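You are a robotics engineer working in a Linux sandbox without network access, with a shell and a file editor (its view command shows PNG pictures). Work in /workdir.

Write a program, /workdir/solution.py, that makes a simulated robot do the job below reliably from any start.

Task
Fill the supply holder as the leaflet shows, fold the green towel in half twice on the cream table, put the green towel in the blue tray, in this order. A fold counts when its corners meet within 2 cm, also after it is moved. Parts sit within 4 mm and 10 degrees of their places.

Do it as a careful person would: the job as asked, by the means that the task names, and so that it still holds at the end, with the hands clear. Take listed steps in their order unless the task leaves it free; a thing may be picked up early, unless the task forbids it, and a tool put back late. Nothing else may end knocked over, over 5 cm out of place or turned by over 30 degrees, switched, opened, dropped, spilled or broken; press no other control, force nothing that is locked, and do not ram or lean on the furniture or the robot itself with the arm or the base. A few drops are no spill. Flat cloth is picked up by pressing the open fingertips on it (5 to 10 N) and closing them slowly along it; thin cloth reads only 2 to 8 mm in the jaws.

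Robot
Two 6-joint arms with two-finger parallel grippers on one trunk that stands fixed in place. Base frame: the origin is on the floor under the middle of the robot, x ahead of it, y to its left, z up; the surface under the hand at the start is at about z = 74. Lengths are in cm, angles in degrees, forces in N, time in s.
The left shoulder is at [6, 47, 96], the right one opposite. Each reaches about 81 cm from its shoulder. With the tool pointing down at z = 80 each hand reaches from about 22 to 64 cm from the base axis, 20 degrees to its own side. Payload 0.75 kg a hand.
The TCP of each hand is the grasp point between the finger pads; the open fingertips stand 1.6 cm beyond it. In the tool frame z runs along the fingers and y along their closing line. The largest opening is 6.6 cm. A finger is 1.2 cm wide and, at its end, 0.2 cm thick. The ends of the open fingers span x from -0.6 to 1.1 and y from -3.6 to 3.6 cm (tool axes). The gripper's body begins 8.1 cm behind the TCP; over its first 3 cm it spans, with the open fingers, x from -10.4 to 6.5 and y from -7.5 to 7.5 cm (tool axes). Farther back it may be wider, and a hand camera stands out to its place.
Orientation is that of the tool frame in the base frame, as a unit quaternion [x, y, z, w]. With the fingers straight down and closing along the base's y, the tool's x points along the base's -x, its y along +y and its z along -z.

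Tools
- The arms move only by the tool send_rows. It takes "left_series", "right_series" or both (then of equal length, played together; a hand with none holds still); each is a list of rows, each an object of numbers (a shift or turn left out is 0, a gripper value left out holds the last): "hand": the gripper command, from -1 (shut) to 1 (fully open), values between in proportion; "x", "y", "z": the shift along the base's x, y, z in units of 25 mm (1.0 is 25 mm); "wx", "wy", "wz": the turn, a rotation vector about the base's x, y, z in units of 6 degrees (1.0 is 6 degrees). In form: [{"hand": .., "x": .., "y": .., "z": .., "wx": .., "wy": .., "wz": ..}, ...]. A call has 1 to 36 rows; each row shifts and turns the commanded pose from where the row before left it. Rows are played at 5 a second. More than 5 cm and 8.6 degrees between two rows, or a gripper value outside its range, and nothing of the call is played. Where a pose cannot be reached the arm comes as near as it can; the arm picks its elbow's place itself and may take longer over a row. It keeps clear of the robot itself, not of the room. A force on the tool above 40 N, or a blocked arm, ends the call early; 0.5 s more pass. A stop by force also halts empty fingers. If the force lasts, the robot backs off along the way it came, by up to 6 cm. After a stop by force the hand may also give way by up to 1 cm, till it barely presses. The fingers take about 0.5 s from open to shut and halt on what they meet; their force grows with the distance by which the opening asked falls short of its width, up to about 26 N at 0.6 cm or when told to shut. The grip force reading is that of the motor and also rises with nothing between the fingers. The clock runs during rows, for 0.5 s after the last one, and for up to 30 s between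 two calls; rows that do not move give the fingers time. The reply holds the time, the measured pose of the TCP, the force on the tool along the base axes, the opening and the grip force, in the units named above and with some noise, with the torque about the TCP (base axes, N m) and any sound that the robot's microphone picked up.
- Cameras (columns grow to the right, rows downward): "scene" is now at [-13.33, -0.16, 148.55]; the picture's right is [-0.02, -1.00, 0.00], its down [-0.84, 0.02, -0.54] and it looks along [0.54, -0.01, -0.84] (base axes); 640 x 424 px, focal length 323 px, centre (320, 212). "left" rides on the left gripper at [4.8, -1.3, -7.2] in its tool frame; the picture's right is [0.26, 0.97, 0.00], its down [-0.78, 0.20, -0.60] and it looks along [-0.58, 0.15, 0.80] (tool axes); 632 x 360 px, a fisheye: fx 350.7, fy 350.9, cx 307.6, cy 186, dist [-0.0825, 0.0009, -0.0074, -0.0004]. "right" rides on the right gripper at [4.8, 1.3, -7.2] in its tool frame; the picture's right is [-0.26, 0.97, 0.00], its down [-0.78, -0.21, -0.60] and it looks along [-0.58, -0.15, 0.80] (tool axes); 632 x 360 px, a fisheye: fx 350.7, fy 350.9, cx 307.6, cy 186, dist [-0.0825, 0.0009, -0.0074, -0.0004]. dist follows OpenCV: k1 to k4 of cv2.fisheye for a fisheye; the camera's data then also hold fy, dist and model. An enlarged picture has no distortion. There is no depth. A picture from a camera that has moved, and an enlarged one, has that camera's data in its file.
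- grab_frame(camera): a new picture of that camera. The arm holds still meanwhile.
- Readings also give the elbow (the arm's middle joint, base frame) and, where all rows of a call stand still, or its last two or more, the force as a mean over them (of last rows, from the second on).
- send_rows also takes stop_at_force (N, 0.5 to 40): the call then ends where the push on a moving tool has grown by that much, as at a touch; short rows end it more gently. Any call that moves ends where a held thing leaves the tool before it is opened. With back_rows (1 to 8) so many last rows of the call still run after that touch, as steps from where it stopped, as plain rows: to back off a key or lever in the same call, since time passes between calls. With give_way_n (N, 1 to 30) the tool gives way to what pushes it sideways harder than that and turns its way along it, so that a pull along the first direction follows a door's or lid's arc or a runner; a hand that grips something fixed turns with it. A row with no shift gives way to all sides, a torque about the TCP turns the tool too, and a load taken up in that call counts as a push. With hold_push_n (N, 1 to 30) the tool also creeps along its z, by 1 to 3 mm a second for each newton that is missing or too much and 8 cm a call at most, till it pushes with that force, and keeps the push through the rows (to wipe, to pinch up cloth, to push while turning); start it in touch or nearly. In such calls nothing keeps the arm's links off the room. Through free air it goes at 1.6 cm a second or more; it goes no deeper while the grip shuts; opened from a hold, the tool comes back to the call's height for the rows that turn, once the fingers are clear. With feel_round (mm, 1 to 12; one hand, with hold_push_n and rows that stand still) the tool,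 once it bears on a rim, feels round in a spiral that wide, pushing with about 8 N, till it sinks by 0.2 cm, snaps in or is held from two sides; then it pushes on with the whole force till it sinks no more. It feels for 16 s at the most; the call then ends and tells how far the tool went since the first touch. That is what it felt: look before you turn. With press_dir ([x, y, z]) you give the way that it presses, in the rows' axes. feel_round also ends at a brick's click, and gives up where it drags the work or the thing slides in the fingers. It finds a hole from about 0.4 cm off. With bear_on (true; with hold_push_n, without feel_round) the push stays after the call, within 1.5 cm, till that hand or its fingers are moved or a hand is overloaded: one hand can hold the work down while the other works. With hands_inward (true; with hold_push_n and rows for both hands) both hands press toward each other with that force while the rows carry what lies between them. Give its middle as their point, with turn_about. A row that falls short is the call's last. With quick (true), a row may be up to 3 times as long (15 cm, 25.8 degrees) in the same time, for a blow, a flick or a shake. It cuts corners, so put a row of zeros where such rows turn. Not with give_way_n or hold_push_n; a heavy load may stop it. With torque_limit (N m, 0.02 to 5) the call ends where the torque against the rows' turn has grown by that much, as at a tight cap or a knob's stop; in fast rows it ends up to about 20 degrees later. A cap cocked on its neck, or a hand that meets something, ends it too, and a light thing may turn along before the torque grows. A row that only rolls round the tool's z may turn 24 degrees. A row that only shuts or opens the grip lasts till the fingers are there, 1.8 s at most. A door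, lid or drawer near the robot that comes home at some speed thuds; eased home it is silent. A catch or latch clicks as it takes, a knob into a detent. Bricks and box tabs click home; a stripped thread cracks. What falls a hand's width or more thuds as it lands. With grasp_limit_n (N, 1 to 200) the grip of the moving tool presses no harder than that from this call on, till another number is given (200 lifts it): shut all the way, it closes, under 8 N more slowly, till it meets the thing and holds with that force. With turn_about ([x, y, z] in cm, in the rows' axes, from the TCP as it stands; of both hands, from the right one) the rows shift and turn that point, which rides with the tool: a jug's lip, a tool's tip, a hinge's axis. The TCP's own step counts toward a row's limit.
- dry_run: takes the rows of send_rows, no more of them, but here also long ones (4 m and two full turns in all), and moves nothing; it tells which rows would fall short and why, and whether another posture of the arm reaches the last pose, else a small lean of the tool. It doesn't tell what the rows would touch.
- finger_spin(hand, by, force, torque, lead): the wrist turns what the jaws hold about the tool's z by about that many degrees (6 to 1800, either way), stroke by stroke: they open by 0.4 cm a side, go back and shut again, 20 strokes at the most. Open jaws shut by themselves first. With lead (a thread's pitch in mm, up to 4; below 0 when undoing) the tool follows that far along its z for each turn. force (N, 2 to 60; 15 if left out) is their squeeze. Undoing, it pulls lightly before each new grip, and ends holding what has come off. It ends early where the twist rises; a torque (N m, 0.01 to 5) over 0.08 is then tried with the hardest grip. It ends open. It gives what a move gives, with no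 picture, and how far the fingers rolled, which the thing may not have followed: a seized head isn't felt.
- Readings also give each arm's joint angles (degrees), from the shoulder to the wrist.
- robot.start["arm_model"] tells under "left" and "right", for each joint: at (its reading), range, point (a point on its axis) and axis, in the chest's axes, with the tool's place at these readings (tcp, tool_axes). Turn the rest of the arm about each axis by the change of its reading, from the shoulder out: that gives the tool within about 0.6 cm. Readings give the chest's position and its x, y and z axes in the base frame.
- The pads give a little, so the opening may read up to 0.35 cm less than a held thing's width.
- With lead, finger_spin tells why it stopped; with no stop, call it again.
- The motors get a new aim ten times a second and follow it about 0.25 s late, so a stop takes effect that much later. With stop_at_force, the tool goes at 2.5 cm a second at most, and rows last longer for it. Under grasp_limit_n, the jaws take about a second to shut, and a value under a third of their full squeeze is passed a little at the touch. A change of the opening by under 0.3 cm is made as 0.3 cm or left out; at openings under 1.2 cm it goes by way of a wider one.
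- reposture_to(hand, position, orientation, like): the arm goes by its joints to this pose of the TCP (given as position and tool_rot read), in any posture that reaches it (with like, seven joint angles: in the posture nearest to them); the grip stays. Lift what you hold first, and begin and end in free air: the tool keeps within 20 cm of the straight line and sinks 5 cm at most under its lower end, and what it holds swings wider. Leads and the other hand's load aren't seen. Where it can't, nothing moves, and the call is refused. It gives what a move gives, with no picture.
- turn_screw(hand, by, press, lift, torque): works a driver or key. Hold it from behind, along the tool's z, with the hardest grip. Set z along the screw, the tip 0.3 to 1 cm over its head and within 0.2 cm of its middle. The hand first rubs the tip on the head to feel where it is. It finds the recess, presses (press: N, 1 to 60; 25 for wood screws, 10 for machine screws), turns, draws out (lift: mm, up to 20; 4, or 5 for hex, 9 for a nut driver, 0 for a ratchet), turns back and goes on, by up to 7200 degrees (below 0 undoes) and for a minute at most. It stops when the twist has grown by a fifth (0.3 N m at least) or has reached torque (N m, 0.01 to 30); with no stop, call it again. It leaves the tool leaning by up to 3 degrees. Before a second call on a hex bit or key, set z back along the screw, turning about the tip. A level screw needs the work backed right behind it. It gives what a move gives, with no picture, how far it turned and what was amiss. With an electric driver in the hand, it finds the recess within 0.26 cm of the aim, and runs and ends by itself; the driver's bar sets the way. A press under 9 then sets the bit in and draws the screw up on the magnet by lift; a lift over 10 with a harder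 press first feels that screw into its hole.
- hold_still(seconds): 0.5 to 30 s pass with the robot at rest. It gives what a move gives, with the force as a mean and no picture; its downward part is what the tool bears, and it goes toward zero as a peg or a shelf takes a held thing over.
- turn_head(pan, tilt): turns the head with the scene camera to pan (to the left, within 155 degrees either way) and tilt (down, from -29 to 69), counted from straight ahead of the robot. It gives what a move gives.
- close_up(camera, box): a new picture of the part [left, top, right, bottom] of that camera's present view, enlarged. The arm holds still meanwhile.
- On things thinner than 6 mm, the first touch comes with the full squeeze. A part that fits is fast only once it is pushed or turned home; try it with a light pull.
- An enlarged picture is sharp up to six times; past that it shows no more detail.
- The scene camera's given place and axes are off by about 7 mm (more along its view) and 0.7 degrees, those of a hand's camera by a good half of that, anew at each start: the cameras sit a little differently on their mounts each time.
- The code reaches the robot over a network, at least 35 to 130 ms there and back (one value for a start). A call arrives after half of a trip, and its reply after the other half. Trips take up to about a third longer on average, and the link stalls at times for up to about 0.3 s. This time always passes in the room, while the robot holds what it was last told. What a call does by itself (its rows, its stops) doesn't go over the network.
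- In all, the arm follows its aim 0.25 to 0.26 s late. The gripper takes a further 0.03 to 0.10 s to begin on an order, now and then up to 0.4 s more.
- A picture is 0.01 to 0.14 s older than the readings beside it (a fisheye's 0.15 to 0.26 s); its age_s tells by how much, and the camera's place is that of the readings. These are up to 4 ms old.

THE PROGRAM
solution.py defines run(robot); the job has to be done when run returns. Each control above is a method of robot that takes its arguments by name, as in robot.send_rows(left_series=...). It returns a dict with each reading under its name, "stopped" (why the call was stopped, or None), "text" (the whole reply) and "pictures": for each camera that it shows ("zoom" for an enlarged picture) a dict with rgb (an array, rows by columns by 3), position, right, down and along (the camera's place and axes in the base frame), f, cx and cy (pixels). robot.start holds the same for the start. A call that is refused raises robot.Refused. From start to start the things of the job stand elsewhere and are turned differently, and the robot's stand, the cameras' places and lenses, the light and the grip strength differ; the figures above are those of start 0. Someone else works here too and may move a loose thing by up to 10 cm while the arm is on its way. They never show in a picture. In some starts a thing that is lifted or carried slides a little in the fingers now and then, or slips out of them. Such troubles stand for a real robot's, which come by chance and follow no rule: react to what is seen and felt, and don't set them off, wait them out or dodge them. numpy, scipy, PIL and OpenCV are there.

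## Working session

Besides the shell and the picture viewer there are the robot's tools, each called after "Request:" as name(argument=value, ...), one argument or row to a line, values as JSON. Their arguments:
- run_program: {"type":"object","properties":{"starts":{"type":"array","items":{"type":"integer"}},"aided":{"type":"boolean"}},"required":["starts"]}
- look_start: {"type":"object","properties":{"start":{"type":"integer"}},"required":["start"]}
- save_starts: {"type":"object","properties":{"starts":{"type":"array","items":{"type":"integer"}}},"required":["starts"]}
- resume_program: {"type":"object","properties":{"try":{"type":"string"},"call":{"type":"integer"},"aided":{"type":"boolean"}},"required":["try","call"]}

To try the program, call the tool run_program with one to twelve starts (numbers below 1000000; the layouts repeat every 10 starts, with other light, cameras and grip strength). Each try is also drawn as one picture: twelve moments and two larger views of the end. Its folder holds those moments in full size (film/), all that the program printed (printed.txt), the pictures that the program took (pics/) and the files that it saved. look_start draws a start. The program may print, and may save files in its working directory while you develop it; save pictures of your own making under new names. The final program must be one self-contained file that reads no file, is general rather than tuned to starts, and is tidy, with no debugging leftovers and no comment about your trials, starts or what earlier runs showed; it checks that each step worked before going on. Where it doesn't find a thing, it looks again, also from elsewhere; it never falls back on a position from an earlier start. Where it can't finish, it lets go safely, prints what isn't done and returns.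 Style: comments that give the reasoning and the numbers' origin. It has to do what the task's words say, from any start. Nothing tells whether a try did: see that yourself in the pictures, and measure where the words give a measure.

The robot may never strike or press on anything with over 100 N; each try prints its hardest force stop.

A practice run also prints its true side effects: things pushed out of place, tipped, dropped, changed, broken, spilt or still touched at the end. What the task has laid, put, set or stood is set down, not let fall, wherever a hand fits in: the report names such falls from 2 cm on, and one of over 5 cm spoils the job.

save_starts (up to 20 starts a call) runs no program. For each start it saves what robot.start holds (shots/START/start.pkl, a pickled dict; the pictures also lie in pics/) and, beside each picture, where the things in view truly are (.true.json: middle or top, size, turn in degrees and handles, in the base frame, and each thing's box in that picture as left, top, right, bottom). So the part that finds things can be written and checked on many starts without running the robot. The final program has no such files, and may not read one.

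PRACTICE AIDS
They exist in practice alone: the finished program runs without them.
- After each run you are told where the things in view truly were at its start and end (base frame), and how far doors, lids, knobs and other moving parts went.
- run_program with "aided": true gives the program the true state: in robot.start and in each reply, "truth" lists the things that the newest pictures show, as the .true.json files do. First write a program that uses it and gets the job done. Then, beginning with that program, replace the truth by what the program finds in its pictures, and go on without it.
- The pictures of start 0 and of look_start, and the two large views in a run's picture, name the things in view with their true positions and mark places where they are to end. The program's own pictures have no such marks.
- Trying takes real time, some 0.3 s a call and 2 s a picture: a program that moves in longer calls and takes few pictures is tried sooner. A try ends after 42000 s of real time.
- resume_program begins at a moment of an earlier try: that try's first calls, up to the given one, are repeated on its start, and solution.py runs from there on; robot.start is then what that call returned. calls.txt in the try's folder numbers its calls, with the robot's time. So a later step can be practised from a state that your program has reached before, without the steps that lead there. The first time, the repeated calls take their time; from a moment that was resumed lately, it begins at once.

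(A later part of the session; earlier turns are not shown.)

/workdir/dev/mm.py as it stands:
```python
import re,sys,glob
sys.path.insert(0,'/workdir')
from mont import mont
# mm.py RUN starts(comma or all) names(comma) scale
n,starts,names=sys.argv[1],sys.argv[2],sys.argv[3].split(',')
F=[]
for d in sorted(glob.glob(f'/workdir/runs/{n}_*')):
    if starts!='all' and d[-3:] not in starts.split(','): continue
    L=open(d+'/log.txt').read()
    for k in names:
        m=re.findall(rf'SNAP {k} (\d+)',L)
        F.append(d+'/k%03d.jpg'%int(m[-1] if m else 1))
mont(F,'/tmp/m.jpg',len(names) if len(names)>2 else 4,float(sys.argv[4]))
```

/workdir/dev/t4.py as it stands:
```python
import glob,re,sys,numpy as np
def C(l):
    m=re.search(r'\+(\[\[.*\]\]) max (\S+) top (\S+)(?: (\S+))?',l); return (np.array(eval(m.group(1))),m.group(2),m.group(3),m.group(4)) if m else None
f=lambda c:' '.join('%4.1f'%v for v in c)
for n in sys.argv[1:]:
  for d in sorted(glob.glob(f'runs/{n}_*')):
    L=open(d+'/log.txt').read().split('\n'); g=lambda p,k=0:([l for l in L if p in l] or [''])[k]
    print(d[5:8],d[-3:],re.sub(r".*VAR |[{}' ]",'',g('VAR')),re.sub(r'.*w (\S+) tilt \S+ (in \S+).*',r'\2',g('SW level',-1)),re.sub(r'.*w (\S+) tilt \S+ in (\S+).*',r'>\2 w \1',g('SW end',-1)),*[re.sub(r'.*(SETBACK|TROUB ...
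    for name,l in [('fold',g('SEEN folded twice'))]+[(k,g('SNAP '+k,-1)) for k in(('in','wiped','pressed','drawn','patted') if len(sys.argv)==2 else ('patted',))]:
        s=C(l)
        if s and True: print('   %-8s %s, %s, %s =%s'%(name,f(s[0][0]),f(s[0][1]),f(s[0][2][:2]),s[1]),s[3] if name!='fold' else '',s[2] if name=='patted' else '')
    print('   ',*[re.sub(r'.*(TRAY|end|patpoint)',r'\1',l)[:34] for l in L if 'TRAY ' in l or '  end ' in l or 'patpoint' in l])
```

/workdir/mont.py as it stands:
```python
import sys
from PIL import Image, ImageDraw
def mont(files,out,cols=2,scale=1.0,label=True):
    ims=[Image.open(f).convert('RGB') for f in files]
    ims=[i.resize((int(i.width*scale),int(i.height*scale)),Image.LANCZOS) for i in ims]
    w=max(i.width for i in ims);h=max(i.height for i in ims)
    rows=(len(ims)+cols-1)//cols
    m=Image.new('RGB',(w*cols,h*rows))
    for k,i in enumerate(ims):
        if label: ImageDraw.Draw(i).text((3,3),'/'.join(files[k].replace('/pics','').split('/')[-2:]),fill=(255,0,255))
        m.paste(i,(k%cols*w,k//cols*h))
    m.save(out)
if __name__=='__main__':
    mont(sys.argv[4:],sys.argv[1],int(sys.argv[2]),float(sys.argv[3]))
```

Request:
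run_program(
  starts=[480,481,482,483,484,485,486,487,488,489,490,491],
  aided=true,
)

```text
start 480: the program ran to its end; ended at 284 s after 190 calls; force stops 1, the hardest at 40 N; side effects: towel tray was pushed out of place; picture: runs/106_start480/film.png
truly, at the start (base frame, cm): green wire spool middle [43.4, 43.1, 75.5], turned -92.0 degrees; red wire spool middle [40.3, 54.5, 75.5], turned -176.0 degrees; black wire spool middle [36.3, 27.5, 75.5], turned -26.0 degrees; glue bottle middle [49.8, 50.3, 77.9], turned -51.0 degrees; blue fuse jar middle [36.3, 34.7, 76.1], turned -118.0 degrees; yellow grease pot middle [34.6, 42.6, 75.6], turned 12.0 degrees; green towel middle [42.1, 2.2, 74.1], its own corners [[26.1, 21.8, 74.1], [29.5, -18.2, 74.1], [57.2, -16.9, 74.1], [53.8, 23.0, 74.1]], 100% lying open; cream table top [60.0, 1.5, 74.0], turned -90.0 degrees; towel tray top [45.0, -33.0, 74.4], turned -90.0 degrees; leaflet middle [75.4, 29.7, 87.3], turned -102.0 degrees; blue tray middle [45.0, -33.0, 75.7], turned -90.0 degrees
truly, at the end (base frame, cm): green wire spool middle [43.4, 43.1, 75.5], turned -92.0 degrees; red wire spool middle [40.3, 54.5, 75.5], turned -176.0 degrees; black wire spool middle [36.3, 27.5, 75.5], turned -26.0 degrees; glue bottle middle [49.8, 50.3, 77.9], turned -51.0 degrees; blue fuse jar middle [36.3, 34.7, 76.1], turned -118.0 degrees; yellow grease pot middle [34.6, 42.6, 75.6], turned 12.0 degrees; green towel middle [41.2, -23.6, 74.9], its own corners [[35.2, -13.1, 74.7], [35.5, -13.8, 74.8], [34.7, -15.5, 75.6], [35.5, -13.3, 74.5]], 26% lying open; cream table top [60.0, 1.5, 74.0], turned -90.0 degrees; towel tray top [40.8, -25.1, 74.4], turned -180.0 degrees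; blue tray middle [40.8, -25.1, 75.7], turned -180.0 degrees
Stopped: quick. Not done: put it in the tray.

start 481: the program ran to its end; ended at 301 s after 202 calls; force stops 0; side effects: towel tray was pushed out of place; picture: runs/106_start481/film.png
truly, at the start (base frame, cm): green wire spool middle [42.2, 47.9, 75.5], turned -106.0 degrees; red wire spool middle [43.5, 39.5, 75.5], turned 169.0 degrees; black wire spool middle [41.1, 29.8, 75.5], turned 156.0 degrees; glue bottle middle [32.7, 34.9, 77.9], turned -107.0 degrees; blue fuse jar middle [29.2, 43.0, 76.1], turned 176.0 degrees; yellow grease pot middle [32.2, 53.2, 75.6], turned 138.0 degrees; green towel middle [50.4, 0.6, 74.1], its own corners [[35.0, 20.6, 74.1], [37.2, -19.4, 74.1], [64.9, -19.0, 74.1], [62.7, 21.1, 74.1]], 100% lying open; cream table top [60.0, 1.5, 74.0], turned -90.0 degrees; towel tray top [45.0, -33.0, 74.4], turned -90.0 degrees; blue tray middle [45.0, -33.0, 75.7], turned -90.0 degrees; leaflet middle [76.0, 32.2, 87.3], turned -95.0 degrees
truly, at the end (base frame, cm): green wire spool middle [42.2, 47.9, 75.5], turned -106.0 degrees; red wire spool middle [43.5, 39.5, 75.5], turned 169.0 degrees; black wire spool middle [41.1, 29.8, 75.5], turned 156.0 degrees; glue bottle middle [32.7, 34.9, 77.9], turned -107.0 degrees; blue fuse jar middle [29.2, 43.0, 76.1], turned 176.0 degrees; yellow grease pot middle [32.2, 53.2, 75.6], turned 138.0 degrees; green towel middle [39.9, -25.4, 74.8], its own corners [[34.0, -14.9, 74.7], [34.7, -15.3, 74.8], [34.5, -16.1, 75.9], [34.6, -15.2, 74.5]], 27% lying open; cream table top [60.0, 1.5, 74.0], turned -90.0 degrees; towel tray top [40.6, -26.6, 74.4], turned -179.0 degrees; blue tray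 middle [40.6, -26.6, 75.7], turned -179.0 degrees
Stopped: quick. Not done: put it in the tray.

start 482: the program ran to its end; ended at 284 s after 203 calls; force stops 0; side effects: towel tray was pushed out of place; picture: runs/106_start482/film.png
truly, at the start (base frame, cm): green wire spool middle [55.9, 51.4, 75.5], turned 69.0 degrees; red wire spool middle [49.5, 28.3, 75.5], turned -66.0 degrees; black wire spool middle [38.4, 42.5, 75.5], turned -151.0 degrees; glue bottle middle [38.4, 33.8, 77.9], turned 65.0 degrees; blue fuse jar middle [33.7, 53.8, 76.1], turned 80.0 degrees; yellow grease pot middle [43.2, 53.1, 75.6], turned -28.0 degrees; green towel middle [51.9, 0.5, 74.1], its own corners [[34.6, 18.9, 74.1], [40.8, -20.8, 74.1], [68.3, -17.5, 74.1], [62.1, 22.1, 74.1]], 100% lying open; cream table top [65.0, 1.5, 74.0], turned -90.0 degrees; towel tray top [50.0, -33.0, 74.4], turned -90.0 degrees
truly, at the end (base frame, cm): green wire spool middle [55.9, 51.4, 75.5], turned 69.0 degrees; red wire spool middle [49.5, 28.3, 75.5], turned -66.0 degrees; black wire spool middle [38.4, 42.5, 75.5], turned -151.0 degrees; glue bottle middle [38.4, 33.8, 77.9], turned 65.0 degrees; blue fuse jar middle [33.7, 53.8, 76.1], turned 80.0 degrees; yellow grease pot middle [43.2, 53.1, 75.6], turned -28.0 degrees; green towel middle [40.5, -25.6, 74.8], its own corners [[35.8, -14.4, 74.7], [35.6, -15.0, 74.9], [35.3, -15.6, 75.5], [35.9, -15.6, 74.5]], 27% lying open; cream table top [65.0, 1.5, 74.0], turned -90.0 degrees; towel tray top [40.5, -27.2, 74.4], turned 178.0 degrees; blue tray middle [40.5, -27.2, 75.7], turned 178.0 degrees
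Stopped: quick. Not done: put it in the tray.

start 483: the program ran to its end; ended at 292 s after 204 calls; force stops 1, the hardest at 41 N; side effects: towel tray was pushed out of place; picture: runs/106_start483/film.png
truly, at the start (base frame, cm): green wire spool middle [32.6, 54.3, 75.5], turned -175.0 degrees; red wire spool middle [37.7, 35.2, 75.5], turned -91.0 degrees; black wire spool middle [39.2, 27.8, 75.5], turned 89.0 degrees; glue bottle middle [47.2, 51.1, 77.9], turned -42.0 degrees; blue fuse jar middle [44.4, 42.1, 76.1], turned -132.0 degrees; yellow grease pot middle [30.3, 42.2, 75.6], turned -99.0 degrees; green towel middle [46.2, -1.3, 74.1], its own corners [[30.3, 18.3, 74.1], [33.5, -21.7, 74.1], [61.2, -20.5, 74.1], [58.0, 19.5, 74.1]], 100% lying open; cream table top [60.0, 1.5, 74.0], turned -90.0 degrees; towel tray top [45.0, -33.0, 74.4], turned -90.0 degrees; blue tray middle [45.0, -33.0, 75.7], turned -90.0 degrees
truly, at the end (base frame, cm): green wire spool middle [32.6, 54.3, 75.5], turned -175.0 degrees; red wire spool middle [37.7, 35.2, 75.5], turned -91.0 degrees; black wire spool middle [39.2, 27.8, 75.5], turned 89.0 degrees; glue bottle middle [47.2, 51.1, 77.9], turned -42.0 degrees; blue fuse jar middle [44.4, 42.1, 76.1], turned -132.0 degrees; yellow grease pot middle [30.3, 42.2, 75.6], turned -99.0 degrees; green towel middle [41.9, -28.3, 74.8], its own corners [[36.4, -17.6, 74.7], [36.7, -18.0, 74.8], [36.3, -18.9, 75.9], [37.1, -18.0, 74.5]], 27% lying open; cream table top [60.0, 1.5, 74.0], turned -90.0 degrees; towel tray top [41.0, -28.5, 74.4], turned 180.0 degrees; blue tray middle [41.0, -28.5, 75.7], turned 180.0 degrees
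Stopped: quick. Not done: put it in the tray.

start 484: the program ran to its end; ended at 275 s after 196 calls; force stops 0; side effects: towel tray was pushed out of place; picture: runs/106_start484/film.png
truly, at the start (base frame, cm): green wire spool middle [44.1, 29.9, 75.5], turned 84.0 degrees; red wire spool middle [34.8, 27.6, 75.5], turned 148.0 degrees; black wire spool middle [34.0, 43.8, 75.5], turned 72.0 degrees; glue bottle middle [42.9, 53.7, 77.9], turned -149.0 degrees; blue fuse jar middle [55.1, 51.4, 76.1], turned 86.0 degrees; yellow grease pot middle [30.4, 36.1, 75.6], turned 148.0 degrees; green towel middle [47.6, -1.1, 74.1], its own corners [[31.8, 18.6, 74.1], [34.8, -21.4, 74.1], [62.5, -20.4, 74.1], [59.5, 19.6, 74.1]], 100% lying open; cream table top [60.0, 1.5, 74.0], turned -90.0 degrees; towel tray top [45.0, -33.0, 74.4], turned -90.0 degrees; blue tray middle [45.0, -33.0, 75.7], turned -90.0 degrees
truly, at the end (base frame, cm): green wire spool middle [44.1, 29.9, 75.5], turned 84.0 degrees; red wire spool middle [34.8, 27.6, 75.5], turned 148.0 degrees; black wire spool middle [34.0, 43.8, 75.5], turned 72.0 degrees; glue bottle middle [42.9, 53.7, 77.9], turned -149.0 degrees; blue fuse jar middle [55.1, 51.4, 76.1], turned 86.0 degrees; yellow grease pot middle [30.4, 36.1, 75.6], turned 148.0 degrees; green towel middle [38.8, -27.4, 74.8], its own corners [[33.2, -16.6, 74.7], [33.4, -17.2, 74.8], [33.0, -18.2, 75.7], [33.5, -17.3, 74.5]], 27% lying open; cream table top [60.0, 1.5, 74.0], turned -90.0 degrees; towel tray top [40.4, -29.2, 74.4], turned 180.0 degrees; blue tray middle [40.4, -29.2, 75.7], turned 180.0 degrees
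Stopped: quick. Not done: put it in the tray.

start 485: the program ran to its end; ended at 275 s after 195 calls; force stops 0; side effects: towel tray was pushed out of place; picture: runs/106_start485/film.png
truly, at the start (base frame, cm): green wire spool middle [48.8, 53.8, 75.5], turned -96.0 degrees; red wire spool middle [43.5, 30.4, 75.5], turned 112.0 degrees; black wire spool middle [36.6, 29.2, 75.5], turned -179.0 degrees; glue bottle middle [39.0, 47.2, 77.9], turned -130.0 degrees; blue fuse jar middle [27.7, 30.0, 76.1], turned -71.0 degrees; yellow grease pot middle [38.1, 39.0, 75.6], turned 31.0 degrees; green towel middle [50.7, 0.0, 74.1], its own corners [[35.8, 20.4, 74.1], [37.0, -19.7, 74.1], [64.7, -19.9, 74.1], [63.5, 20.2, 74.1]], 100% lying open; cream table top [60.0, 1.5, 74.0], turned -90.0 degrees; towel tray top [45.0, -33.0, 74.4], turned -90.0 degrees; blue tray middle [45.0, -33.0, 75.7], turned -90.0 degrees
truly, at the end (base frame, cm): green wire spool middle [48.8, 53.8, 75.5], turned -96.0 degrees; red wire spool middle [43.5, 30.4, 75.5], turned 112.0 degrees; black wire spool middle [36.6, 29.2, 75.5], turned -179.0 degrees; glue bottle middle [39.0, 47.2, 77.9], turned -130.0 degrees; blue fuse jar middle [27.7, 30.0, 76.1], turned -71.0 degrees; yellow grease pot middle [38.1, 39.0, 75.6], turned 31.0 degrees; green towel middle [43.2, -25.8, 74.8], its own corners [[37.8, -15.1, 75.4], [38.2, -15.3, 75.5], [36.8, -17.1, 75.5], [37.6, -16.3, 74.5]], 28% lying open; cream table top [60.0, 1.5, 74.0], turned -90.0 degrees; towel tray top [42.7, -27.8, 74.4], turned -180.0 degrees; blue tray middle [42.7, -27.8, 75.7], turned -180.0 degrees
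Stopped: quick. Not done: put it in the tray.

start 486: the program ran to its end; ended at 261 s after 189 calls; force stops 0; side effects: towel tray was pushed out of place; picture: runs/106_start486/film.png
truly, at the start (base frame, cm): green wire spool middle [37.6, 50.0, 75.5], turned 9.0 degrees; red wire spool middle [33.7, 41.1, 75.5], turned 110.0 degrees; black wire spool middle [39.0, 30.3, 75.5], turned -22.0 degrees; glue bottle middle [30.3, 33.9, 77.9], turned 122.0 degrees; blue fuse jar middle [26.6, 51.7, 76.1], turned -160.0 degrees; yellow grease pot middle [26.2, 41.6, 75.6], turned 119.0 degrees; green towel middle [43.9, 1.6, 74.1], its own corners [[30.1, 22.7, 74.1], [29.3, -17.4, 74.1], [57.0, -19.0, 74.1], [57.8, 21.1, 74.1]], 100% lying open; cream table top [55.0, 1.5, 74.0], turned -90.0 degrees; towel tray top [40.0, -33.0, 74.4], turned -90.0 degrees; blue tray middle [40.0, -33.0, 75.7], turned -90.0 degrees
truly, at the end (base frame, cm): green wire spool middle [37.6, 50.0, 75.5], turned 9.0 degrees; red wire spool middle [33.7, 41.1, 75.5], turned 110.0 degrees; black wire spool middle [39.0, 30.3, 75.5], turned -22.0 degrees; glue bottle middle [30.3, 33.9, 77.9], turned 122.0 degrees; blue fuse jar middle [26.6, 51.7, 76.1], turned -160.0 degrees; yellow grease pot middle [26.2, 41.6, 75.6], turned 119.0 degrees; green towel middle [44.0, -24.6, 74.8], its own corners [[37.7, -14.3, 74.7], [38.2, -15.4, 74.9], [38.1, -15.7, 75.7], [38.3, -14.3, 74.5]], 27% lying open; cream table top [55.0, 1.5, 74.0], turned -90.0 degrees; towel tray top [43.4, -26.8, 74.4], turned -179.0 degrees; blue tray middle [43.4, -26.8, 75.7], turned -179.0 degrees
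Stopped: quick. Not done: put it in the tray.

start 487: the program ran to its end; ended at 298 s after 206 calls; force stops 0; side effects: towel tray was pushed out of place; picture: runs/106_start487/film.png
truly, at the start (base frame, cm): green wire spool middle [46.6, 47.5, 75.5], turned 171.0 degrees; red wire spool middle [42.5, 29.1, 75.5], turned -100.0 degrees; black wire spool middle [51.5, 30.7, 75.5], turned -166.0 degrees; glue bottle middle [49.1, 37.0, 77.9], turned -175.0 degrees; blue fuse jar middle [42.7, 37.4, 76.1], turned 32.0 degrees; yellow grease pot middle [62.8, 51.9, 75.6], turned 32.0 degrees; green towel middle [52.9, -1.1, 74.1], its own corners [[37.2, 18.7, 74.1], [40.0, -21.3, 74.1], [67.7, -20.4, 74.1], [64.9, 19.6, 74.1]], 100% lying open; cream table top [70.0, 1.5, 74.0], turned -90.0 degrees; towel tray top [55.0, -33.0, 74.4], turned -90.0 degrees
truly, at the end (base frame, cm): green wire spool middle [46.6, 47.5, 75.5], turned 171.0 degrees; red wire spool middle [42.5, 29.1, 75.5], turned -100.0 degrees; black wire spool middle [51.5, 30.7, 75.5], turned -166.0 degrees; glue bottle middle [49.1, 37.0, 77.9], turned -175.0 degrees; blue fuse jar middle [42.7, 37.4, 76.1], turned 32.0 degrees; yellow grease pot middle [62.8, 51.9, 75.6], turned 32.0 degrees; green towel middle [44.1, -26.4, 74.8], its own corners [[39.4, -14.9, 74.6], [39.6, -16.0, 74.9], [39.4, -16.6, 75.9], [39.6, -15.9, 74.5]], 27% lying open; cream table top [70.0, 1.5, 74.0], turned -90.0 degrees; towel tray top [44.7, -27.7, 74.4], turned 176.0 degrees; blue tray middle [44.7, -27.7, 75.7], turned 176.0 degrees
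Stopped: quick. Not done: put it in the tray.

start 488: the program ran to its end; ended at 272 s after 197 calls; force stops 1, the hardest at 40 N; side effects: towel tray was pushed out of place; picture: runs/106_start488/film.png
truly, at the start (base frame, cm): green wire spool middle [39.7, 51.2, 75.5], turned 84.0 degrees; red wire spool middle [38.2, 42.1, 75.5], turned 133.0 degrees; black wire spool middle [41.4, 32.9, 75.5], turned 86.0 degrees; glue bottle middle [31.3, 30.3, 77.9], turned 83.0 degrees; blue fuse jar middle [29.2, 47.0, 76.1], turned -40.0 degrees; yellow grease pot middle [50.6, 53.5, 75.6], turned 106.0 degrees; green towel middle [48.8, 1.0, 74.1], its own corners [[30.9, 18.8, 74.1], [38.3, -20.6, 74.1], [65.7, -16.5, 74.1], [58.3, 22.9, 74.1]], 100% lying open; cream table top [60.0, 1.5, 74.0], turned -90.0 degrees; towel tray top [45.0, -33.0, 74.4], turned -90.0 degrees; leaflet middle [74.4, 31.2, 87.3], turned -90.0 degrees
truly, at the end (base frame, cm): green wire spool middle [39.7, 51.2, 75.5], turned 84.0 degrees; red wire spool middle [38.2, 42.1, 75.5], turned 133.0 degrees; black wire spool middle [41.4, 32.9, 75.5], turned 86.0 degrees; glue bottle middle [31.3, 30.3, 77.9], turned 83.0 degrees; blue fuse jar middle [29.2, 47.0, 76.1], turned -40.0 degrees; yellow grease pot middle [50.6, 53.5, 75.6], turned 106.0 degrees; green towel middle [40.1, -27.3, 74.8], its own corners [[34.3, -16.2, 74.5], [34.8, -16.8, 74.7], [33.8, -18.6, 75.6], [34.2, -17.9, 74.5]], 27% lying open; cream table top [60.0, 1.5, 74.0], turned -90.0 degrees; towel tray top [40.0, -28.6, 74.4], turned -179.0 degrees; blue tray middle [40.0, -28.6, 75.7], turned -179.0 degrees
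Stopped: quick. Not done: put it in the tray.

start 489: the program ran to its end; ended at 277 s after 195 calls; force stops 0; side effects: towel tray was pushed out of place; picture: runs/106_start489/film.png
truly, at the start (base frame, cm): green wire spool middle [34.6, 45.2, 75.5], turned -155.0 degrees; red wire spool middle [45.6, 41.2, 75.5], turned 103.0 degrees; black wire spool middle [43.0, 30.3, 75.5], turned 171.0 degrees; glue bottle middle [30.0, 38.4, 77.9], turned 22.0 degrees; blue fuse jar middle [39.7, 55.8, 76.1], turned 141.0 degrees; yellow grease pot middle [34.4, 28.7, 75.6], turned -28.0 degrees; green towel middle [44.9, -0.4, 74.1], its own corners [[27.9, 18.3, 74.1], [33.4, -21.4, 74.1], [60.9, -18.7, 74.1], [55.5, 21.0, 74.1]], 100% lying open; cream table top [60.0, 1.5, 74.0], turned -90.0 degrees; towel tray top [45.0, -33.0, 74.4], turned -90.0 degrees
truly, at the end (base frame, cm): green wire spool middle [34.6, 45.2, 75.5], turned -155.0 degrees; red wire spool middle [45.6, 41.2, 75.5], turned 103.0 degrees; black wire spool middle [43.0, 30.3, 75.5], turned 171.0 degrees; glue bottle middle [30.0, 38.4, 77.9], turned 22.0 degrees; blue fuse jar middle [39.7, 55.8, 76.1], turned 141.0 degrees; yellow grease pot middle [34.4, 28.7, 75.6], turned -28.0 degrees; green towel middle [40.9, -26.4, 74.8], its own corners [[34.9, -16.3, 75.7], [35.3, -16.3, 75.8], [34.2, -17.9, 75.8], [34.8, -17.1, 74.5]], 26% lying open; cream table top [60.0, 1.5, 74.0], turned -90.0 degrees; towel tray top [40.7, -28.9, 74.4], turned -180.0 degrees; blue tray middle [40.7, -28.9, 75.7], turned -180.0 degrees
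Stopped: quick. Not done: put it in the tray.

start 490: the program ran to its end; ended at 277 s after 196 calls; force stops 0; side effects: towel tray was pushed out of place; picture: runs/106_start490/film.png
truly, at the start (base frame, cm): green wire spool middle [43.4, 43.1, 75.5], turned -92.0 degrees; red wire spool middle [40.3, 54.5, 75.5], turned -176.0 degrees; black wire spool middle [36.3, 27.5, 75.5], turned -26.0 degrees; glue bottle middle [49.8, 50.3, 77.9], turned -51.0 degrees; blue fuse jar middle [36.3, 34.7, 76.1], turned -118.0 degrees; yellow grease pot middle [34.6, 42.6, 75.6], turned 12.0 degrees; green towel middle [42.1, 2.2, 74.1], its own corners [[26.1, 21.8, 74.1], [29.5, -18.2, 74.1], [57.2, -16.9, 74.1], [53.8, 23.0, 74.1]], 100% lying open; cream table top [60.0, 1.5, 74.0], turned -90.0 degrees; towel tray top [45.0, -33.0, 74.4], turned -90.0 degrees; leaflet middle [75.4, 29.7, 87.3], turned -102.0 degrees
truly, at the end (base frame, cm): green wire spool middle [43.4, 43.1, 75.5], turned -92.0 degrees; red wire spool middle [40.3, 54.5, 75.5], turned -176.0 degrees; black wire spool middle [36.3, 27.5, 75.5], turned -26.0 degrees; glue bottle middle [49.8, 50.3, 77.9], turned -51.0 degrees; blue fuse jar middle [36.3, 34.7, 76.1], turned -118.0 degrees; yellow grease pot middle [34.6, 42.6, 75.6], turned 12.0 degrees; green towel middle [41.2, -26.9, 74.8], its own corners [[35.6, -16.1, 74.7], [36.0, -16.6, 74.8], [35.0, -18.0, 75.6], [35.8, -16.7, 74.5]], 27% lying open; cream table top [60.0, 1.5, 74.0], turned -90.0 degrees; towel tray top [41.7, -28.6, 74.4], turned -179.0 degrees; blue tray middle [41.7, -28.6, 75.7], turned -179.0 degrees
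Stopped: quick. Not done: put it in the tray.

start 491: the program ran to its end; ended at 284 s after 189 calls; force stops 0; side effects: towel tray was pushed out of place; picture: runs/106_start491/film.png
truly, at the start (base frame, cm): green wire spool middle [42.2, 47.9, 75.5], turned -106.0 degrees; red wire spool middle [43.5, 39.5, 75.5], turned 169.0 degrees; black wire spool middle [41.1, 29.8, 75.5], turned 156.0 degrees; glue bottle middle [32.7, 34.9, 77.9], turned -107.0 degrees; blue fuse jar middle [29.2, 43.0, 76.1], turned 176.0 degrees; yellow grease pot middle [32.2, 53.2, 75.6], turned 138.0 degrees; green towel middle [50.4, 0.6, 74.1], its own corners [[35.0, 20.7, 74.1], [37.2, -19.4, 74.1], [64.9, -18.9, 74.1], [62.7, 21.1, 74.1]], 100% lying open; cream table top [60.0, 1.5, 74.0], turned -90.0 degrees; towel tray top [45.0, -33.0, 74.4], turned -90.0 degrees; blue tray middle [45.0, -33.0, 75.7], turned -90.0 degrees
truly, at the end (base frame, cm): green wire spool middle [42.2, 47.9, 75.5], turned -106.0 degrees; red wire spool middle [43.5, 39.5, 75.5], turned 169.0 degrees; black wire spool middle [41.1, 29.8, 75.5], turned 156.0 degrees; glue bottle middle [32.7, 34.9, 77.9], turned -107.0 degrees; blue fuse jar middle [29.2, 43.0, 76.1], turned 176.0 degrees; yellow grease pot middle [32.2, 53.2, 75.6], turned 138.0 degrees; green towel middle [43.9, -24.2, 74.9], its own corners [[38.2, -13.7, 74.7], [38.1, -15.0, 74.8], [38.1, -15.7, 75.8], [38.3, -13.8, 74.5]], 27% lying open; cream table top [60.0, 1.5, 74.0], turned -90.0 degrees; towel tray top [43.5, -26.1, 74.4], turned -178.0 degrees; blue tray middle [43.5, -26.1, 75.7], turned -178.0 degrees
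Stopped: quick. Not done: put it in the tray.
```

```bash
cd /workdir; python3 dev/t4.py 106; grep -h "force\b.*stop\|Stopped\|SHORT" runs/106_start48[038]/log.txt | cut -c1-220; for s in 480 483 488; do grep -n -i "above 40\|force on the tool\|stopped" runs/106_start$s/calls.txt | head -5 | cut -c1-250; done
```

```text
106 480 jig:0,feed:0,pinned:1,in:5,short:3.45,slack:-4.2,quick:1 in 4.51 >5.05 w 0.61 TROUBLE quick
   fold      0.2 -0.2  0.2,  0.0 -0.7  1.1,  0.2 -1.3 =1.4  
   in        0.1 -0.3  0.4,  0.0 -1.4  0.3,  0.2 -1.3 =1.4 0.31 
   pressed   0.1 -0.3  0.2, -0.1 -1.4  0.5,  0.3 -1.3 =1.5 5.6 
   drawn     0.3 -0.7  0.1, -0.4 -2.4  1.1,  0.3 -0.3 =2.7 5.6 
   patted    0.3 -0.7  0.1, -0.5 -2.4  0.9,  0.3 -0.2 =2.6 0.0 77.1
    end -7.089174997512668 0.931844863 patpoint [-8.53 -4.02  0.4 ] [-10.
106 481 jig:1,feed:0,pinned:0,in:5,short:3.45,slack:-4.2,quick:1 in 4.79 >5.37 w 0.96 TROUBLE quick
   fold      0.8  0.0  0.2,  1.1 -0.5  1.3,  0.3 -1.4 =1.8  
   in        0.8 -0.1  0.3,  1.0 -0.5  0.9,  0.4 -1.3 =1.5 0.3 
   pressed   0.8  0.0  0.3,  1.0 -0.4  0.9,  0.4 -1.3 =1.5 6.57 
   drawn     0.6 -0.4  0.1,  0.5 -1.4  1.6,  0.6 -0.3 =2.2 6.57 
   patted    0.7 -0.4  0.1,  0.5 -1.2  1.2,  0.6 -0.3 =1.8 0.0 76.6
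    end -11.26678378936612 patpoint [-7.33 -5.21  0.4 ] [-9.8
106 482 jig:1,feed:1.5,pinned:0,in:3.5,short:3.45,slack:-4.2,quick:1 in 4.69 >5.23 w 0.9 TROUBLE quick
   fold     -0.2 -0.6  0.3, -0.1 -1.0  1.0,  0.2 -1.5 =1.5  
   in       -0.2 -0.6  0.0, -0.2 -0.9  0.5,  0.2 -1.4 =1.5 0.32 
   pressed  -0.2 -0.6  0.0, -0.2 -0.9  0.5,  0.2 -1.4 =1.5 6.52 
   drawn    -0.2 -0.7  0.1, -0.5 -1.4  1.1,  0.0 -1.3 =1.8 6.52 
   patted   -0.2 -0.6  0.2, -0.5 -1.2  0.8,  0.1 -1.2 =1.5 0.0 76.7
    end -11.168085323329318 patpoint [-7.96 -3.6   0.4 ] [-10.
106 483 jig:1,feed:0,pinned:0,in:5,short:3.45,slack:-4.2,quick:1 in 4.65 >5.16 w 1.05 TROUBLE quick
   fold      0.3 -0.1  0.2,  0.2 -0.6  1.2,  0.3 -1.5 =1.6  
   in        0.3 -0.1  0.2,  0.3 -0.5  0.4,  0.5 -1.4 =1.5 0.33 
   pressed   0.1 -0.1  0.2,  0.2 -0.5  0.5,  0.4 -1.4 =1.5 6.54 
   drawn     0.3 -0.4  0.1, -0.1 -1.3  1.4,  0.7 -0.4 =2.0 6.54 
   patted    0.3 -0.4  0.1, -0.1 -1.3  1.2,  0.7 -0.4 =1.8 0.0 77.0
    end -10.112327734810563 patpoint [-6.72 -3.37  0.4 ] [-7.1
106 484 jig:0,feed:0,pinned:0,in:3.5,short:3.45,slack:-4.2,quick:1 in 4.62 >4.98 w 0.42 TROUBLE quick
   fold      0.3 -0.3  0.2,  0.3 -0.8  1.1,  0.4 -1.4 =1.5  
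   in        0.4 -0.3  0.2,  0.3 -0.8  0.3,  0.6 -1.3 =1.5 0.42 
   pressed   0.3 -0.2  0.3,  0.2 -0.8  0.4,  0.5 -1.3 =1.5 6.55 
   drawn     0.3 -0.8  0.0, -0.2 -1.7  0.6,  0.4 -0.8 =1.8 6.55 
   patted    0.2 -0.6  0.1, -0.2 -1.6  1.0,  0.3 -0.7 =1.9 0.0 76.8
    end -11.354403884336287 patpoint [-7.65 -5.54  0.4 ] [-8.0
106 485 jig:0,feed:0,pinned:0,in:3.5,short:3.45,slack:-4.2,quick:1 in 4.65 >5.15 w 1.18 TROUBLE quick
   fold     -0.1 -0.2  0.1, -0.3 -0.5  0.6,  0.2 -1.2 =1.2  
   in       -0.1 -0.3  0.1, -0.4 -0.6  0.3,  0.3 -1.2 =1.3 1.07 
   pressed  -0.1 -0.2  0.1, -0.4 -0.5  0.3,  0.3 -1.2 =1.3 6.59 
   drawn     0.4 -0.4 -0.2, -1.1 -2.1 -0.5, -0.4 -1.3 =2.4 6.59 
   patted    0.4 -0.2  0.1, -1.0 -2.0  0.1, -0.2 -1.2 =2.3 0.0 76.8
    end -10.913999491306681 patpoint [-7.76 -3.3   0.4 ] [-9.3
106 486 jig:0,feed:0,pinned:1,in:5,short:3.45,slack:-4.2,quick:1 in 4.64 >4.92 w 0.92 TROUBLE quick
   fold      0.7 -0.6  0.3,  0.9 -0.8  1.1,  0.6 -1.1 =1.6  
   in        0.8 -0.4  0.1,  1.0 -0.6  0.9,  0.8 -0.9 =1.5 0.32 
   pressed   0.7 -0.5  0.2,  1.0 -0.6  1.2,  0.8 -1.0 =1.7 5.62 
   drawn     0.3 -1.1 -0.7,  0.2 -1.5 -0.2,  0.4  0.0 =1.8 5.6 
   patted    0.5 -1.1  0.2,  0.4 -1.4  1.0,  0.6  0.0 =1.9 0.0 77.2
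    end -7.8188192926850455 0.95328456 patpoint [-7.79 -3.88  0.4 ] [-10.
106 487 jig:1,feed:0,pinned:0,in:3.5,short:3.45,slack:-4.2,quick:1 in 4.42 >5.02 w 1.27 TROUBLE quick
   fold      0.2 -0.9  0.2,  0.3 -1.2  1.1,  0.3 -1.4 =1.7  
   in        0.2 -0.9  0.1,  0.5 -1.1  0.5,  0.4 -1.3 =1.4 0.36 
   pressed   0.2 -1.0  0.1,  0.5 -1.2  0.6,  0.4 -1.4 =1.5 6.6 
   drawn     0.3 -1.1  0.3,  0.1 -1.8  1.4,  0.3 -1.0 =2.3 6.6 
   patted    0.2 -1.1  0.3,  0.0 -1.7  1.3,  0.2 -1.0 =2.1 0.0 76.3
    end -10.947830868416743 patpoint [-7.58 -5.52  0.4 ] [-8.7
106 488 jig:0,feed:0,pinned:0,in:5,short:3.45,slack:-4.2,quick:1 in 4.8 >5.22 w 1.03 TROUBLE quick
   fold      0.4  0.1  0.1,  0.3 -0.4  1.3,  0.2 -1.4 =1.7  
   in        0.4  0.1  0.0,  0.3 -1.6  0.5,  0.3 -1.4 =1.8 0.92 
   pressed   0.4  0.1  0.1,  0.3 -1.5  0.5,  0.3 -1.3 =1.7 6.6 
   drawn     0.5 -0.5  0.2, -0.5 -2.4  1.2, -0.1 -1.7 =2.7 6.6 
   patted    0.5 -0.6  0.2, -0.5 -2.4  1.1, -0.1 -1.7 =2.7 0.0 76.9
    end -10.599044465251625 patpoint [-7.83 -4.33  0.4 ] [-8.0
106 489 jig:0,feed:0,pinned:0,in:5,short:3.45,slack:-4.2,quick:1 in 4.66 >5.14 w 1.17 TROUBLE quick
   fold     -0.1  0.0  0.2, -0.2 -0.3  1.0,  0.2 -1.4 =1.6  
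   in       -0.1 -0.1  0.3, -0.3 -0.4  0.5,  0.3 -1.4 =1.4 1.03 
   pressed  -0.1 -0.1  0.3, -0.3 -0.4  0.7,  0.3 -1.3 =1.3 6.51 
   drawn     0.3 -0.3 -0.1, -0.9 -1.8 -0.5, -0.3 -0.9 =2.2 6.53 
   patted    0.4  0.0  0.1, -0.7 -1.6  0.1, -0.1 -0.8 =1.9 0.0 76.9
    end -11.299905279522214 patpoint [-6.9  -4.46  0.4 ] [-8. 
106 490 jig:1,feed:0,pinned:0,in:5,short:3.45,slack:-4.2,quick:1 in 4.55 >4.82 w 0.33 TROUBLE quick
   fold      0.2 -0.2  0.2, -0.1 -0.7  0.7,  0.1 -1.3 =1.3  
   in        0.2 -0.4  0.4, -0.1 -0.8  0.4,  0.3 -1.3 =1.4 0.31 
   pressed   0.2 -0.4  0.3,  0.0 -0.9  0.5,  0.3 -1.3 =1.4 6.57 
   drawn     0.4 -0.6  0.1, -0.6 -2.0  1.0,  0.2 -0.7 =2.3 6.57 
   patted    0.4 -0.5  0.1, -0.6 -1.9  0.9,  0.2 -0.6 =2.2 0.0 76.8
    end -11.399847695609617 patpoint [-7.52 -4.55  0.4 ] [-8.0
106 491 jig:0,feed:1.5,pinned:1,in:3.5,short:3.45,slack:-4.2,quick:1 in 4.74 >5.32 w 0.94 TROUBLE quick
   fold      0.2 -0.4  0.2,  0.5 -0.6  1.1,  0.1 -1.3 =1.4  
   in        0.3 -0.3  0.5,  0.5 -0.5  0.8,  0.4 -1.1 =1.2 0.35 
   pressed   0.1 -0.5  0.2,  0.2 -0.6  0.6,  0.3 -1.2 =1.2 5.56 
   drawn    -0.1 -1.4 -0.5,  0.0 -2.2  0.5,  0.1 -0.2 =2.6 5.56 
   patted   -0.1 -1.3  0.1, -0.1 -2.0  1.1,  0.1 -0.1 =2.3 0.0 76.5
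    end -7.348491934033991 0.802775701 patpoint [-8.8  -3.44  0.4 ] [-10.
```

```bash
cd /workdir && for s in 480 483 488; do grep -n -A12 "  guide \[" runs/106_start$s/log.txt | tail -13 | cut -c1-260; echo; done; tail -30 runs/106_start483/calls.txt | cut -c1-150; cat runs/106_start483/printed.txt
```

```text
62:[529]   guide [ 0.3  -0.66  0.77] [-5.2, 4.4, 10.6]
63-[572]   new towel 5.2
64-[605]   level [(array([41.02, -6.42, 74.42]), array([ 4.28,  0.14, -0.3 ]), [-6.3, -6.6, 14.1], [-0.33, -0.01, -0.07])]
65-[605]   SW level w 5.27 tilt 4.3 in 4.51 out -0.75 F 6.6 14.1 T 0.33
66-[614]   closing stopped in row 4 (right hand): the force on the tool passed  [3.13]
67-[614]   lost 1.1995620875726698 ol passed its limit at 40 N (the readings are from after the stop); the commanded pose is now the measured one
68-[636]   shut [(array([42.44, -3.56, 74.46]), 0.61, array([ 5.9 , -0.94, -1.33]))]
69-[636]   SW end w 0.61 tilt 5.9 in 5.05 out 4.44 F 8.2 17.5 T -0.09
70-[637] SNAP freed 14 [33.7, 12.5, 74.5]+[[0.1, -0.3, 0.3], [-0.1, -0.7, 0.6], [0.2, -1.2, -0.4]] max 1.3 top 77.6 0.61 [42.44 -3.56 74.46]
71-[637]   start 9.270646696099604 11.631407187092591 [1.7, -0.9, 0.7]
72-[650]   carried [(array([-0.94,  0.24, -1.83]), 0.31), (array([0.04, 0.49, 0.06]), 0.0)]
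73-[650]   guided 17.208140524407373 0.05217267122097269 [-4.2, 3.4, 1.2] 6.477358601918363
74-[679]   carried [(array([ 0.18, -0.04,  1.04]), 0.31), (array([ 0.77,  0.39, -0.08]), 0.0)]

64:[508]   guide [ 0.36 -0.47  0.72] [-3.2, 4.7, 11.9]
65-[540]   new towel 3.1
66-[567]   level [(array([40.85, -6.62, 74.48]), array([ 5.47, -0.72, -1.08]), [-4.3, -4.2, 13.9], [-0.38, 0.24, -0.07])]
67-[567]   SW level w 5.34 tilt 5.5 in 4.65 out -0.66 F 4.2 13.9 T 0.38
68-[574]   closing stopped in row 4 (right hand): the force on the tool passed  [3.12]
69-[574]   lost 1.378873011547079 ol passed its limit at 41 N (the readings are from after the stop); the commanded pose is now the measured one
70-[590]   shut [(array([42.36, -3.99, 74.53]), 1.05, array([ 6.48, -1.56, -2.08]))]
71-[590]   SW end w 1.05 tilt 6.5 in 5.16 out 4.12 F 7.3 16.9 T -0.16
72-[623]   jiggled 0.84 1.18
73-[640]   jiggled 0.33 2.37
74-[641] SNAP freed 14 [35.3, 10.2, 74.4]+[[0.2, -0.1, 0.2], [0.2, -0.6, 0.8], [0.4, -1.4, -0.3]] max 1.5 top 78.0 0.33 [42.54 -4.34 76.37]
75-[641]   start 9.135291759443037 12.16050413758157 [0.0, -0.1, 0.9]
76-[650]   carried [(array([0.02, 0.05, 0.07]), 0.33), (array([0.32, 0.48, 0.06]), 0.0)]

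64:[496]   guide [ 0.35 -0.62  0.65] [-2.9, 4.9, 12.3]
65-[536]   new towel 4.0
66-[566]   level [(array([41.12, -6.68, 74.45]), array([ 4.62, -0.51, -0.2 ]), [-6.5, -7.7, 15.3], [-0.39, 0.07, -0.1])]
67-[566]   SW level w 5.38 tilt 4.6 in 4.8 out -0.56 F 7.7 15.3 T 0.39
68-[574]   closing stopped in row 5 (right hand): the force on the tool passed  [2.88]
69-[574]   lost 1.2904711784817273 ol passed its limit at 40 N (the readings are from after the stop); the commanded pose is now the measured one
70-[589]   shut [(array([42.57, -4.09, 74.57]), 1.03, array([ 6.31, -1.44, -1.69]))]
71-[589]   SW end w 1.03 tilt 6.3 in 5.22 out 4.2 F 7.2 15.5 T -0.11
72-[589] SNAP freed 14 [33.0, 10.6, 74.5]+[[0.3, 0.2, 0.0], [0.2, -0.2, 0.6], [0.3, -1.3, -0.4]] max 1.6 top 77.0 1.03 [42.57 -4.09 74.57]
73-[589]   start 9.657791201174621 11.958324741917133 [-0.6, 0.6, 1.9]
74-[601]   carried [(array([-1.28,  0.02, -1.95]), 0.9), (array([0.13, 0.41, 0.03]), 0.0)]
75-[601]   guided 17.832838267599225 0.030342971525413986 [-3.7, 4.1, 2.0] 6.622230332273929
76-[632]   carried [(array([-0.16,  0.79,  1.18]), 0.92), (array([ 0.46,  0.01, -0.02]), 0.0)]

175 243.8 s send_rows
176 245.2 s send_rows
177 245.4 s close_up
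178 246.8 s send_rows
179 248.6 s send_rows
180 248.7 s close_up
181 248.8 s close_up
182 253.1 s send_rows
183 254.1 s send_rows
184 255.3 s send_rows
185 257.1 s send_rows
186 258.9 s send_rows
187 259.0 s close_up
188 263.3 s send_rows
189 269.3 s send_rows
190 272.1 s send_rows
191 272.2 s close_up
192 272.4 s close_up
193 272.5 s close_up
194 275.7 s send_rows
195 277.3 s send_rows
196 279.1 s send_rows
197 280.6 s send_rows
198 283.4 s send_rows
199 283.5 s close_up
200 287.3 s send_rows
201 288.7 s send_rows
202 290.1 s send_rows
203 291.2 s send_rows
204 292.2 s send_rows
Stopped: quick. Not done: put it in the tray.
```

```bash
cd /workdir && python3 dev/mm.py 106 482,483,488,485 freed,in,dropped,pressed,drawn 0.6
```

```text
(no output)
```

View /tmp/m.jpg

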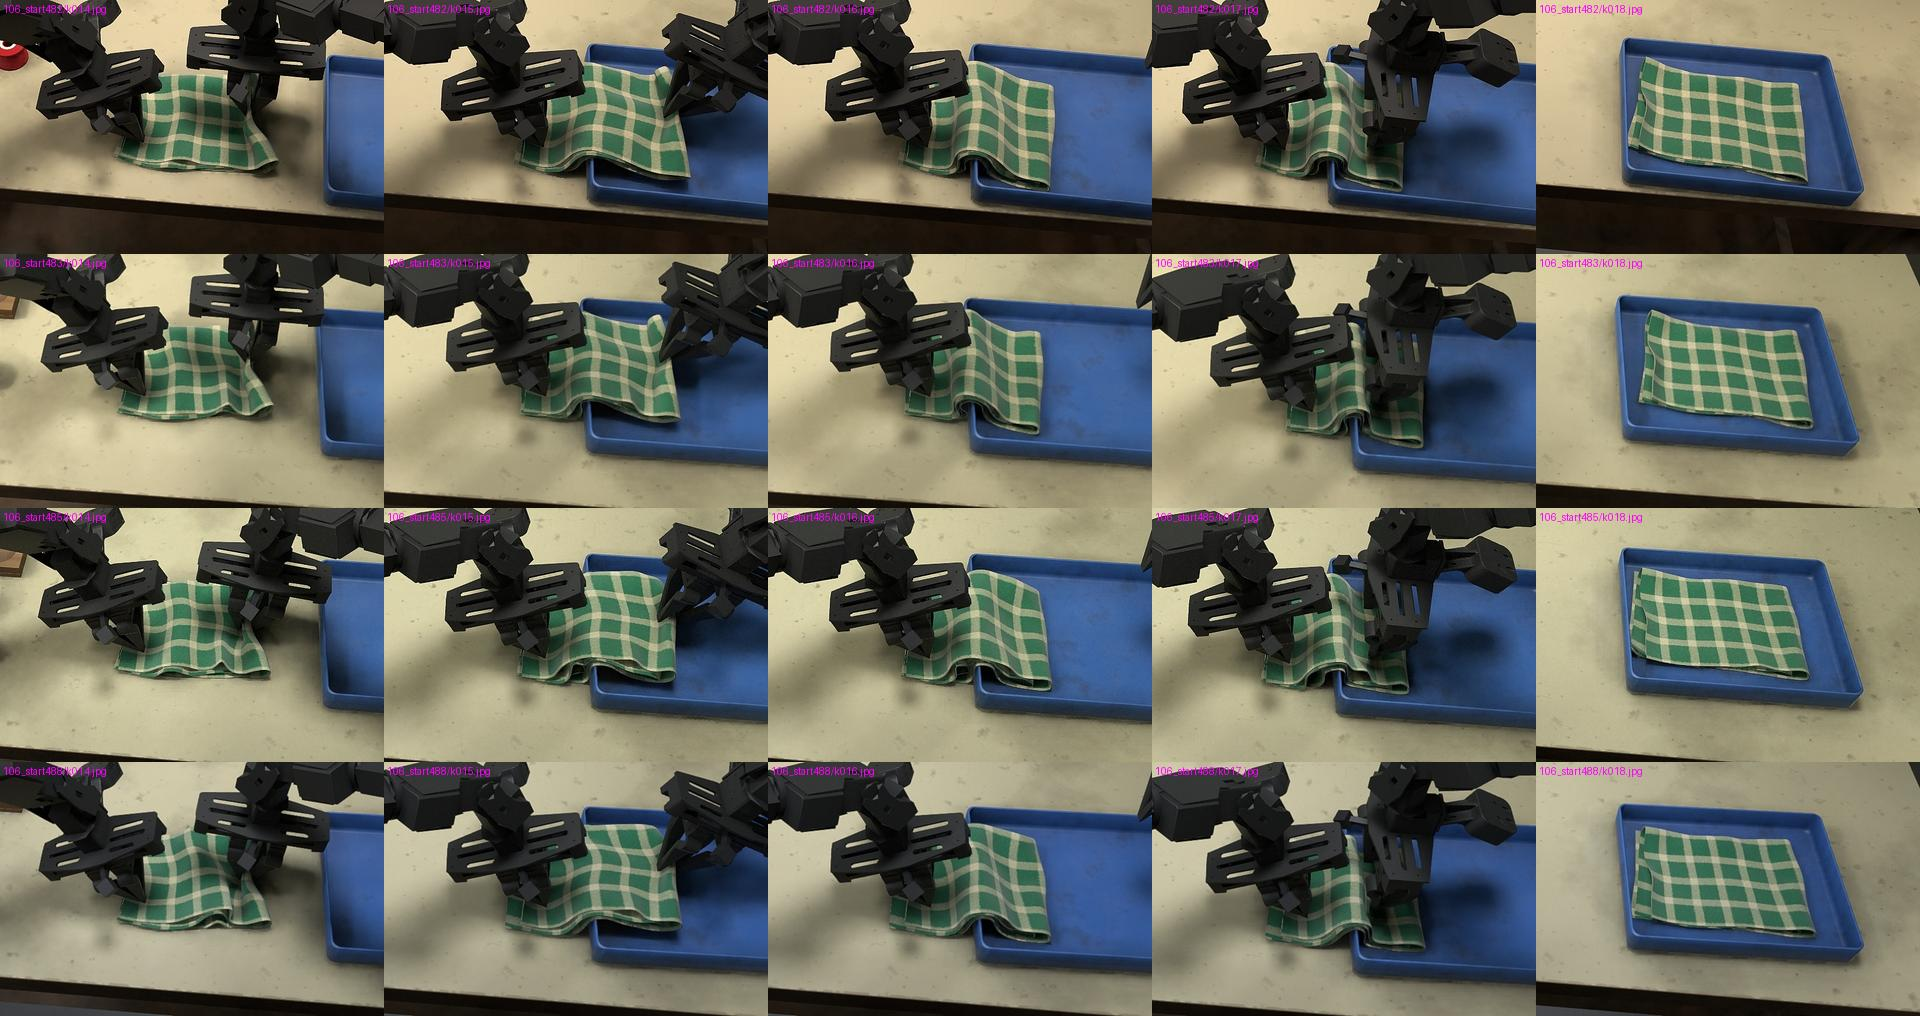

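```bash
cd /workdir && for r in 090 091 097 100 101 102 104 105 106; do echo -n "$r: "; grep -l "closing.*force on the tool" runs/${r}_*/log.txt 2>/dev/null | wc -l; done; grep -h -B1 -A4 "closing.*force on the tool" runs/10[0-5]_*/log.txt | cut -c1-200 | head -30; grep -h "SW level\|SW end" runs/106_*/log.txt | awk 'NR%4==3||NR%4==0' | cut -c1-120; grep -h "jiggled" runs/106_*/log.txt
```

```text
090: 2
091: 0
097: 0
100: 0
101: 0
102: 1
104: 0
105: 0
106: 3
[742] REC level 5 5.32 [45.1, 2.1, 74.1]+[[-0.2, -1.4, 0.1], [-0.4, -1.7, 0.2], [0.4, -1.3, -0.1]] max 1.8 top 76.1
[749]   closing stopped in row 6 (right hand): the force on the tool passed  [2.32]
[749]   lost 1.7813802693906413 ol passed its limit at 43 N (the readings are from after the stop); the commanded pose is now the measured one
[764]   shut [(array([ 54.91, -14.14,  75.08]), 0.7, array([  6.74, -22.87,  -3.54]))]
[764]   SW end w 0.7 tilt 7.2 in 4.81 out 4.12 F 5.3 16.0 T -0.16
[765] REC shut 6 0.7 [45.1, 2.1, 74.2]+[[-0.2, -1.5, 0.1], [-0.3, -1.9, 0.2], [0.5, -1.3, -0.1]] max 1.9 top 77.2
[605]   SW level w 5.27 tilt 4.3 in 4.51 out -0.75 F 6.6 14.1 T 0.33
[636]   SW end w 0.61 tilt 5.9 in 5.05 out 4.44 F 8.2 17.5 T -0.09
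[561]   SW level w 5.38 tilt 5.1 in 4.79 out -0.57 F 8.3 16.5 T 0.44
[585]   SW end w 0.96 tilt 8.7 in 5.37 out 4.42 F 7.7 16.5 T -0.14
[556]   SW level w 5.29 tilt 5.0 in 4.69 out -0.58 F 7.2 15.2 T 0.41
[584]   SW end w 0.9 tilt 8.2 in 5.23 out 4.34 F 8.9 16.7 T -0.12
[567]   SW level w 5.34 tilt 5.5 in 4.65 out -0.66 F 4.2 13.9 T 0.38
[590]   SW end w 1.05 tilt 6.5 in 5.16 out 4.12 F 7.3 16.9 T -0.16
[550]   SW level w 5.4 tilt 4.7 in 4.62 out -0.77 F 7.0 16.5 T 0.48
[578]   SW end w 0.42 tilt 8.4 in 4.98 out 4.56 F 7.8 16.5 T -0.06
[552]   SW level w 5.33 tilt 4.1 in 4.65 out -0.67 F 6.0 15.9 T 0.41
[573]   SW end w 1.18 tilt 7.9 in 5.15 out 3.98 F 8.5 15.8 T -0.13
[541]   SW level w 5.28 tilt 4.9 in 4.64 out -0.62 F 5.9 16.2 T 0.48
[565]   SW end w 0.92 tilt 8.1 in 4.92 out 4.01 F 7.4 15.4 T -0.08
[578]   SW level w 5.3 tilt 4.2 in 4.42 out -0.86 F 8.4 17.1 T 0.4
[597]   SW end w 1.27 tilt 7.6 in 5.02 out 3.76 F 7.8 15.6 T -0.15
[566]   SW level w 5.38 tilt 4.6 in 4.8 out -0.56 F 7.7 15.3 T 0.39
[589]   SW end w 1.03 tilt 6.3 in 5.22 out 4.2 F 7.2 15.5 T -0.11
[562]   SW level w 5.3 tilt 4.9 in 4.66 out -0.62 F 5.7 15.4 T 0.45
[583]   SW end w 1.17 tilt 8.3 in 5.14 out 3.98 F 8.2 14.8 T -0.1
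[558]   SW level w 5.29 tilt 4.5 in 4.55 out -0.72 F 8.3 16.1 T 0.39
[585]   SW end w 0.33 tilt 7.9 in 4.82 out 4.49 F 8.1 16.8 T -0.09
[581]   SW level w 5.32 tilt 4.5 in 4.74 out -0.57 F 7.4 16.2 T 0.42
[603]   SW end w 0.94 tilt 7.9 in 5.32 out 4.39 F 8.9 16.5 T -0.16
[640]   jiggled 0.82 1.22
[661]   jiggled 0.3 2.6
[610]   jiggled 0.83 1.7
[628]   jiggled 0.32 2.35
[623]   jiggled 0.84 1.18
[640]   jiggled 0.33 2.37
[623]   jiggled 1.17 1.41
[641]   jiggled 1.17 2.46
[660]   jiggled 0.39 2.84
```

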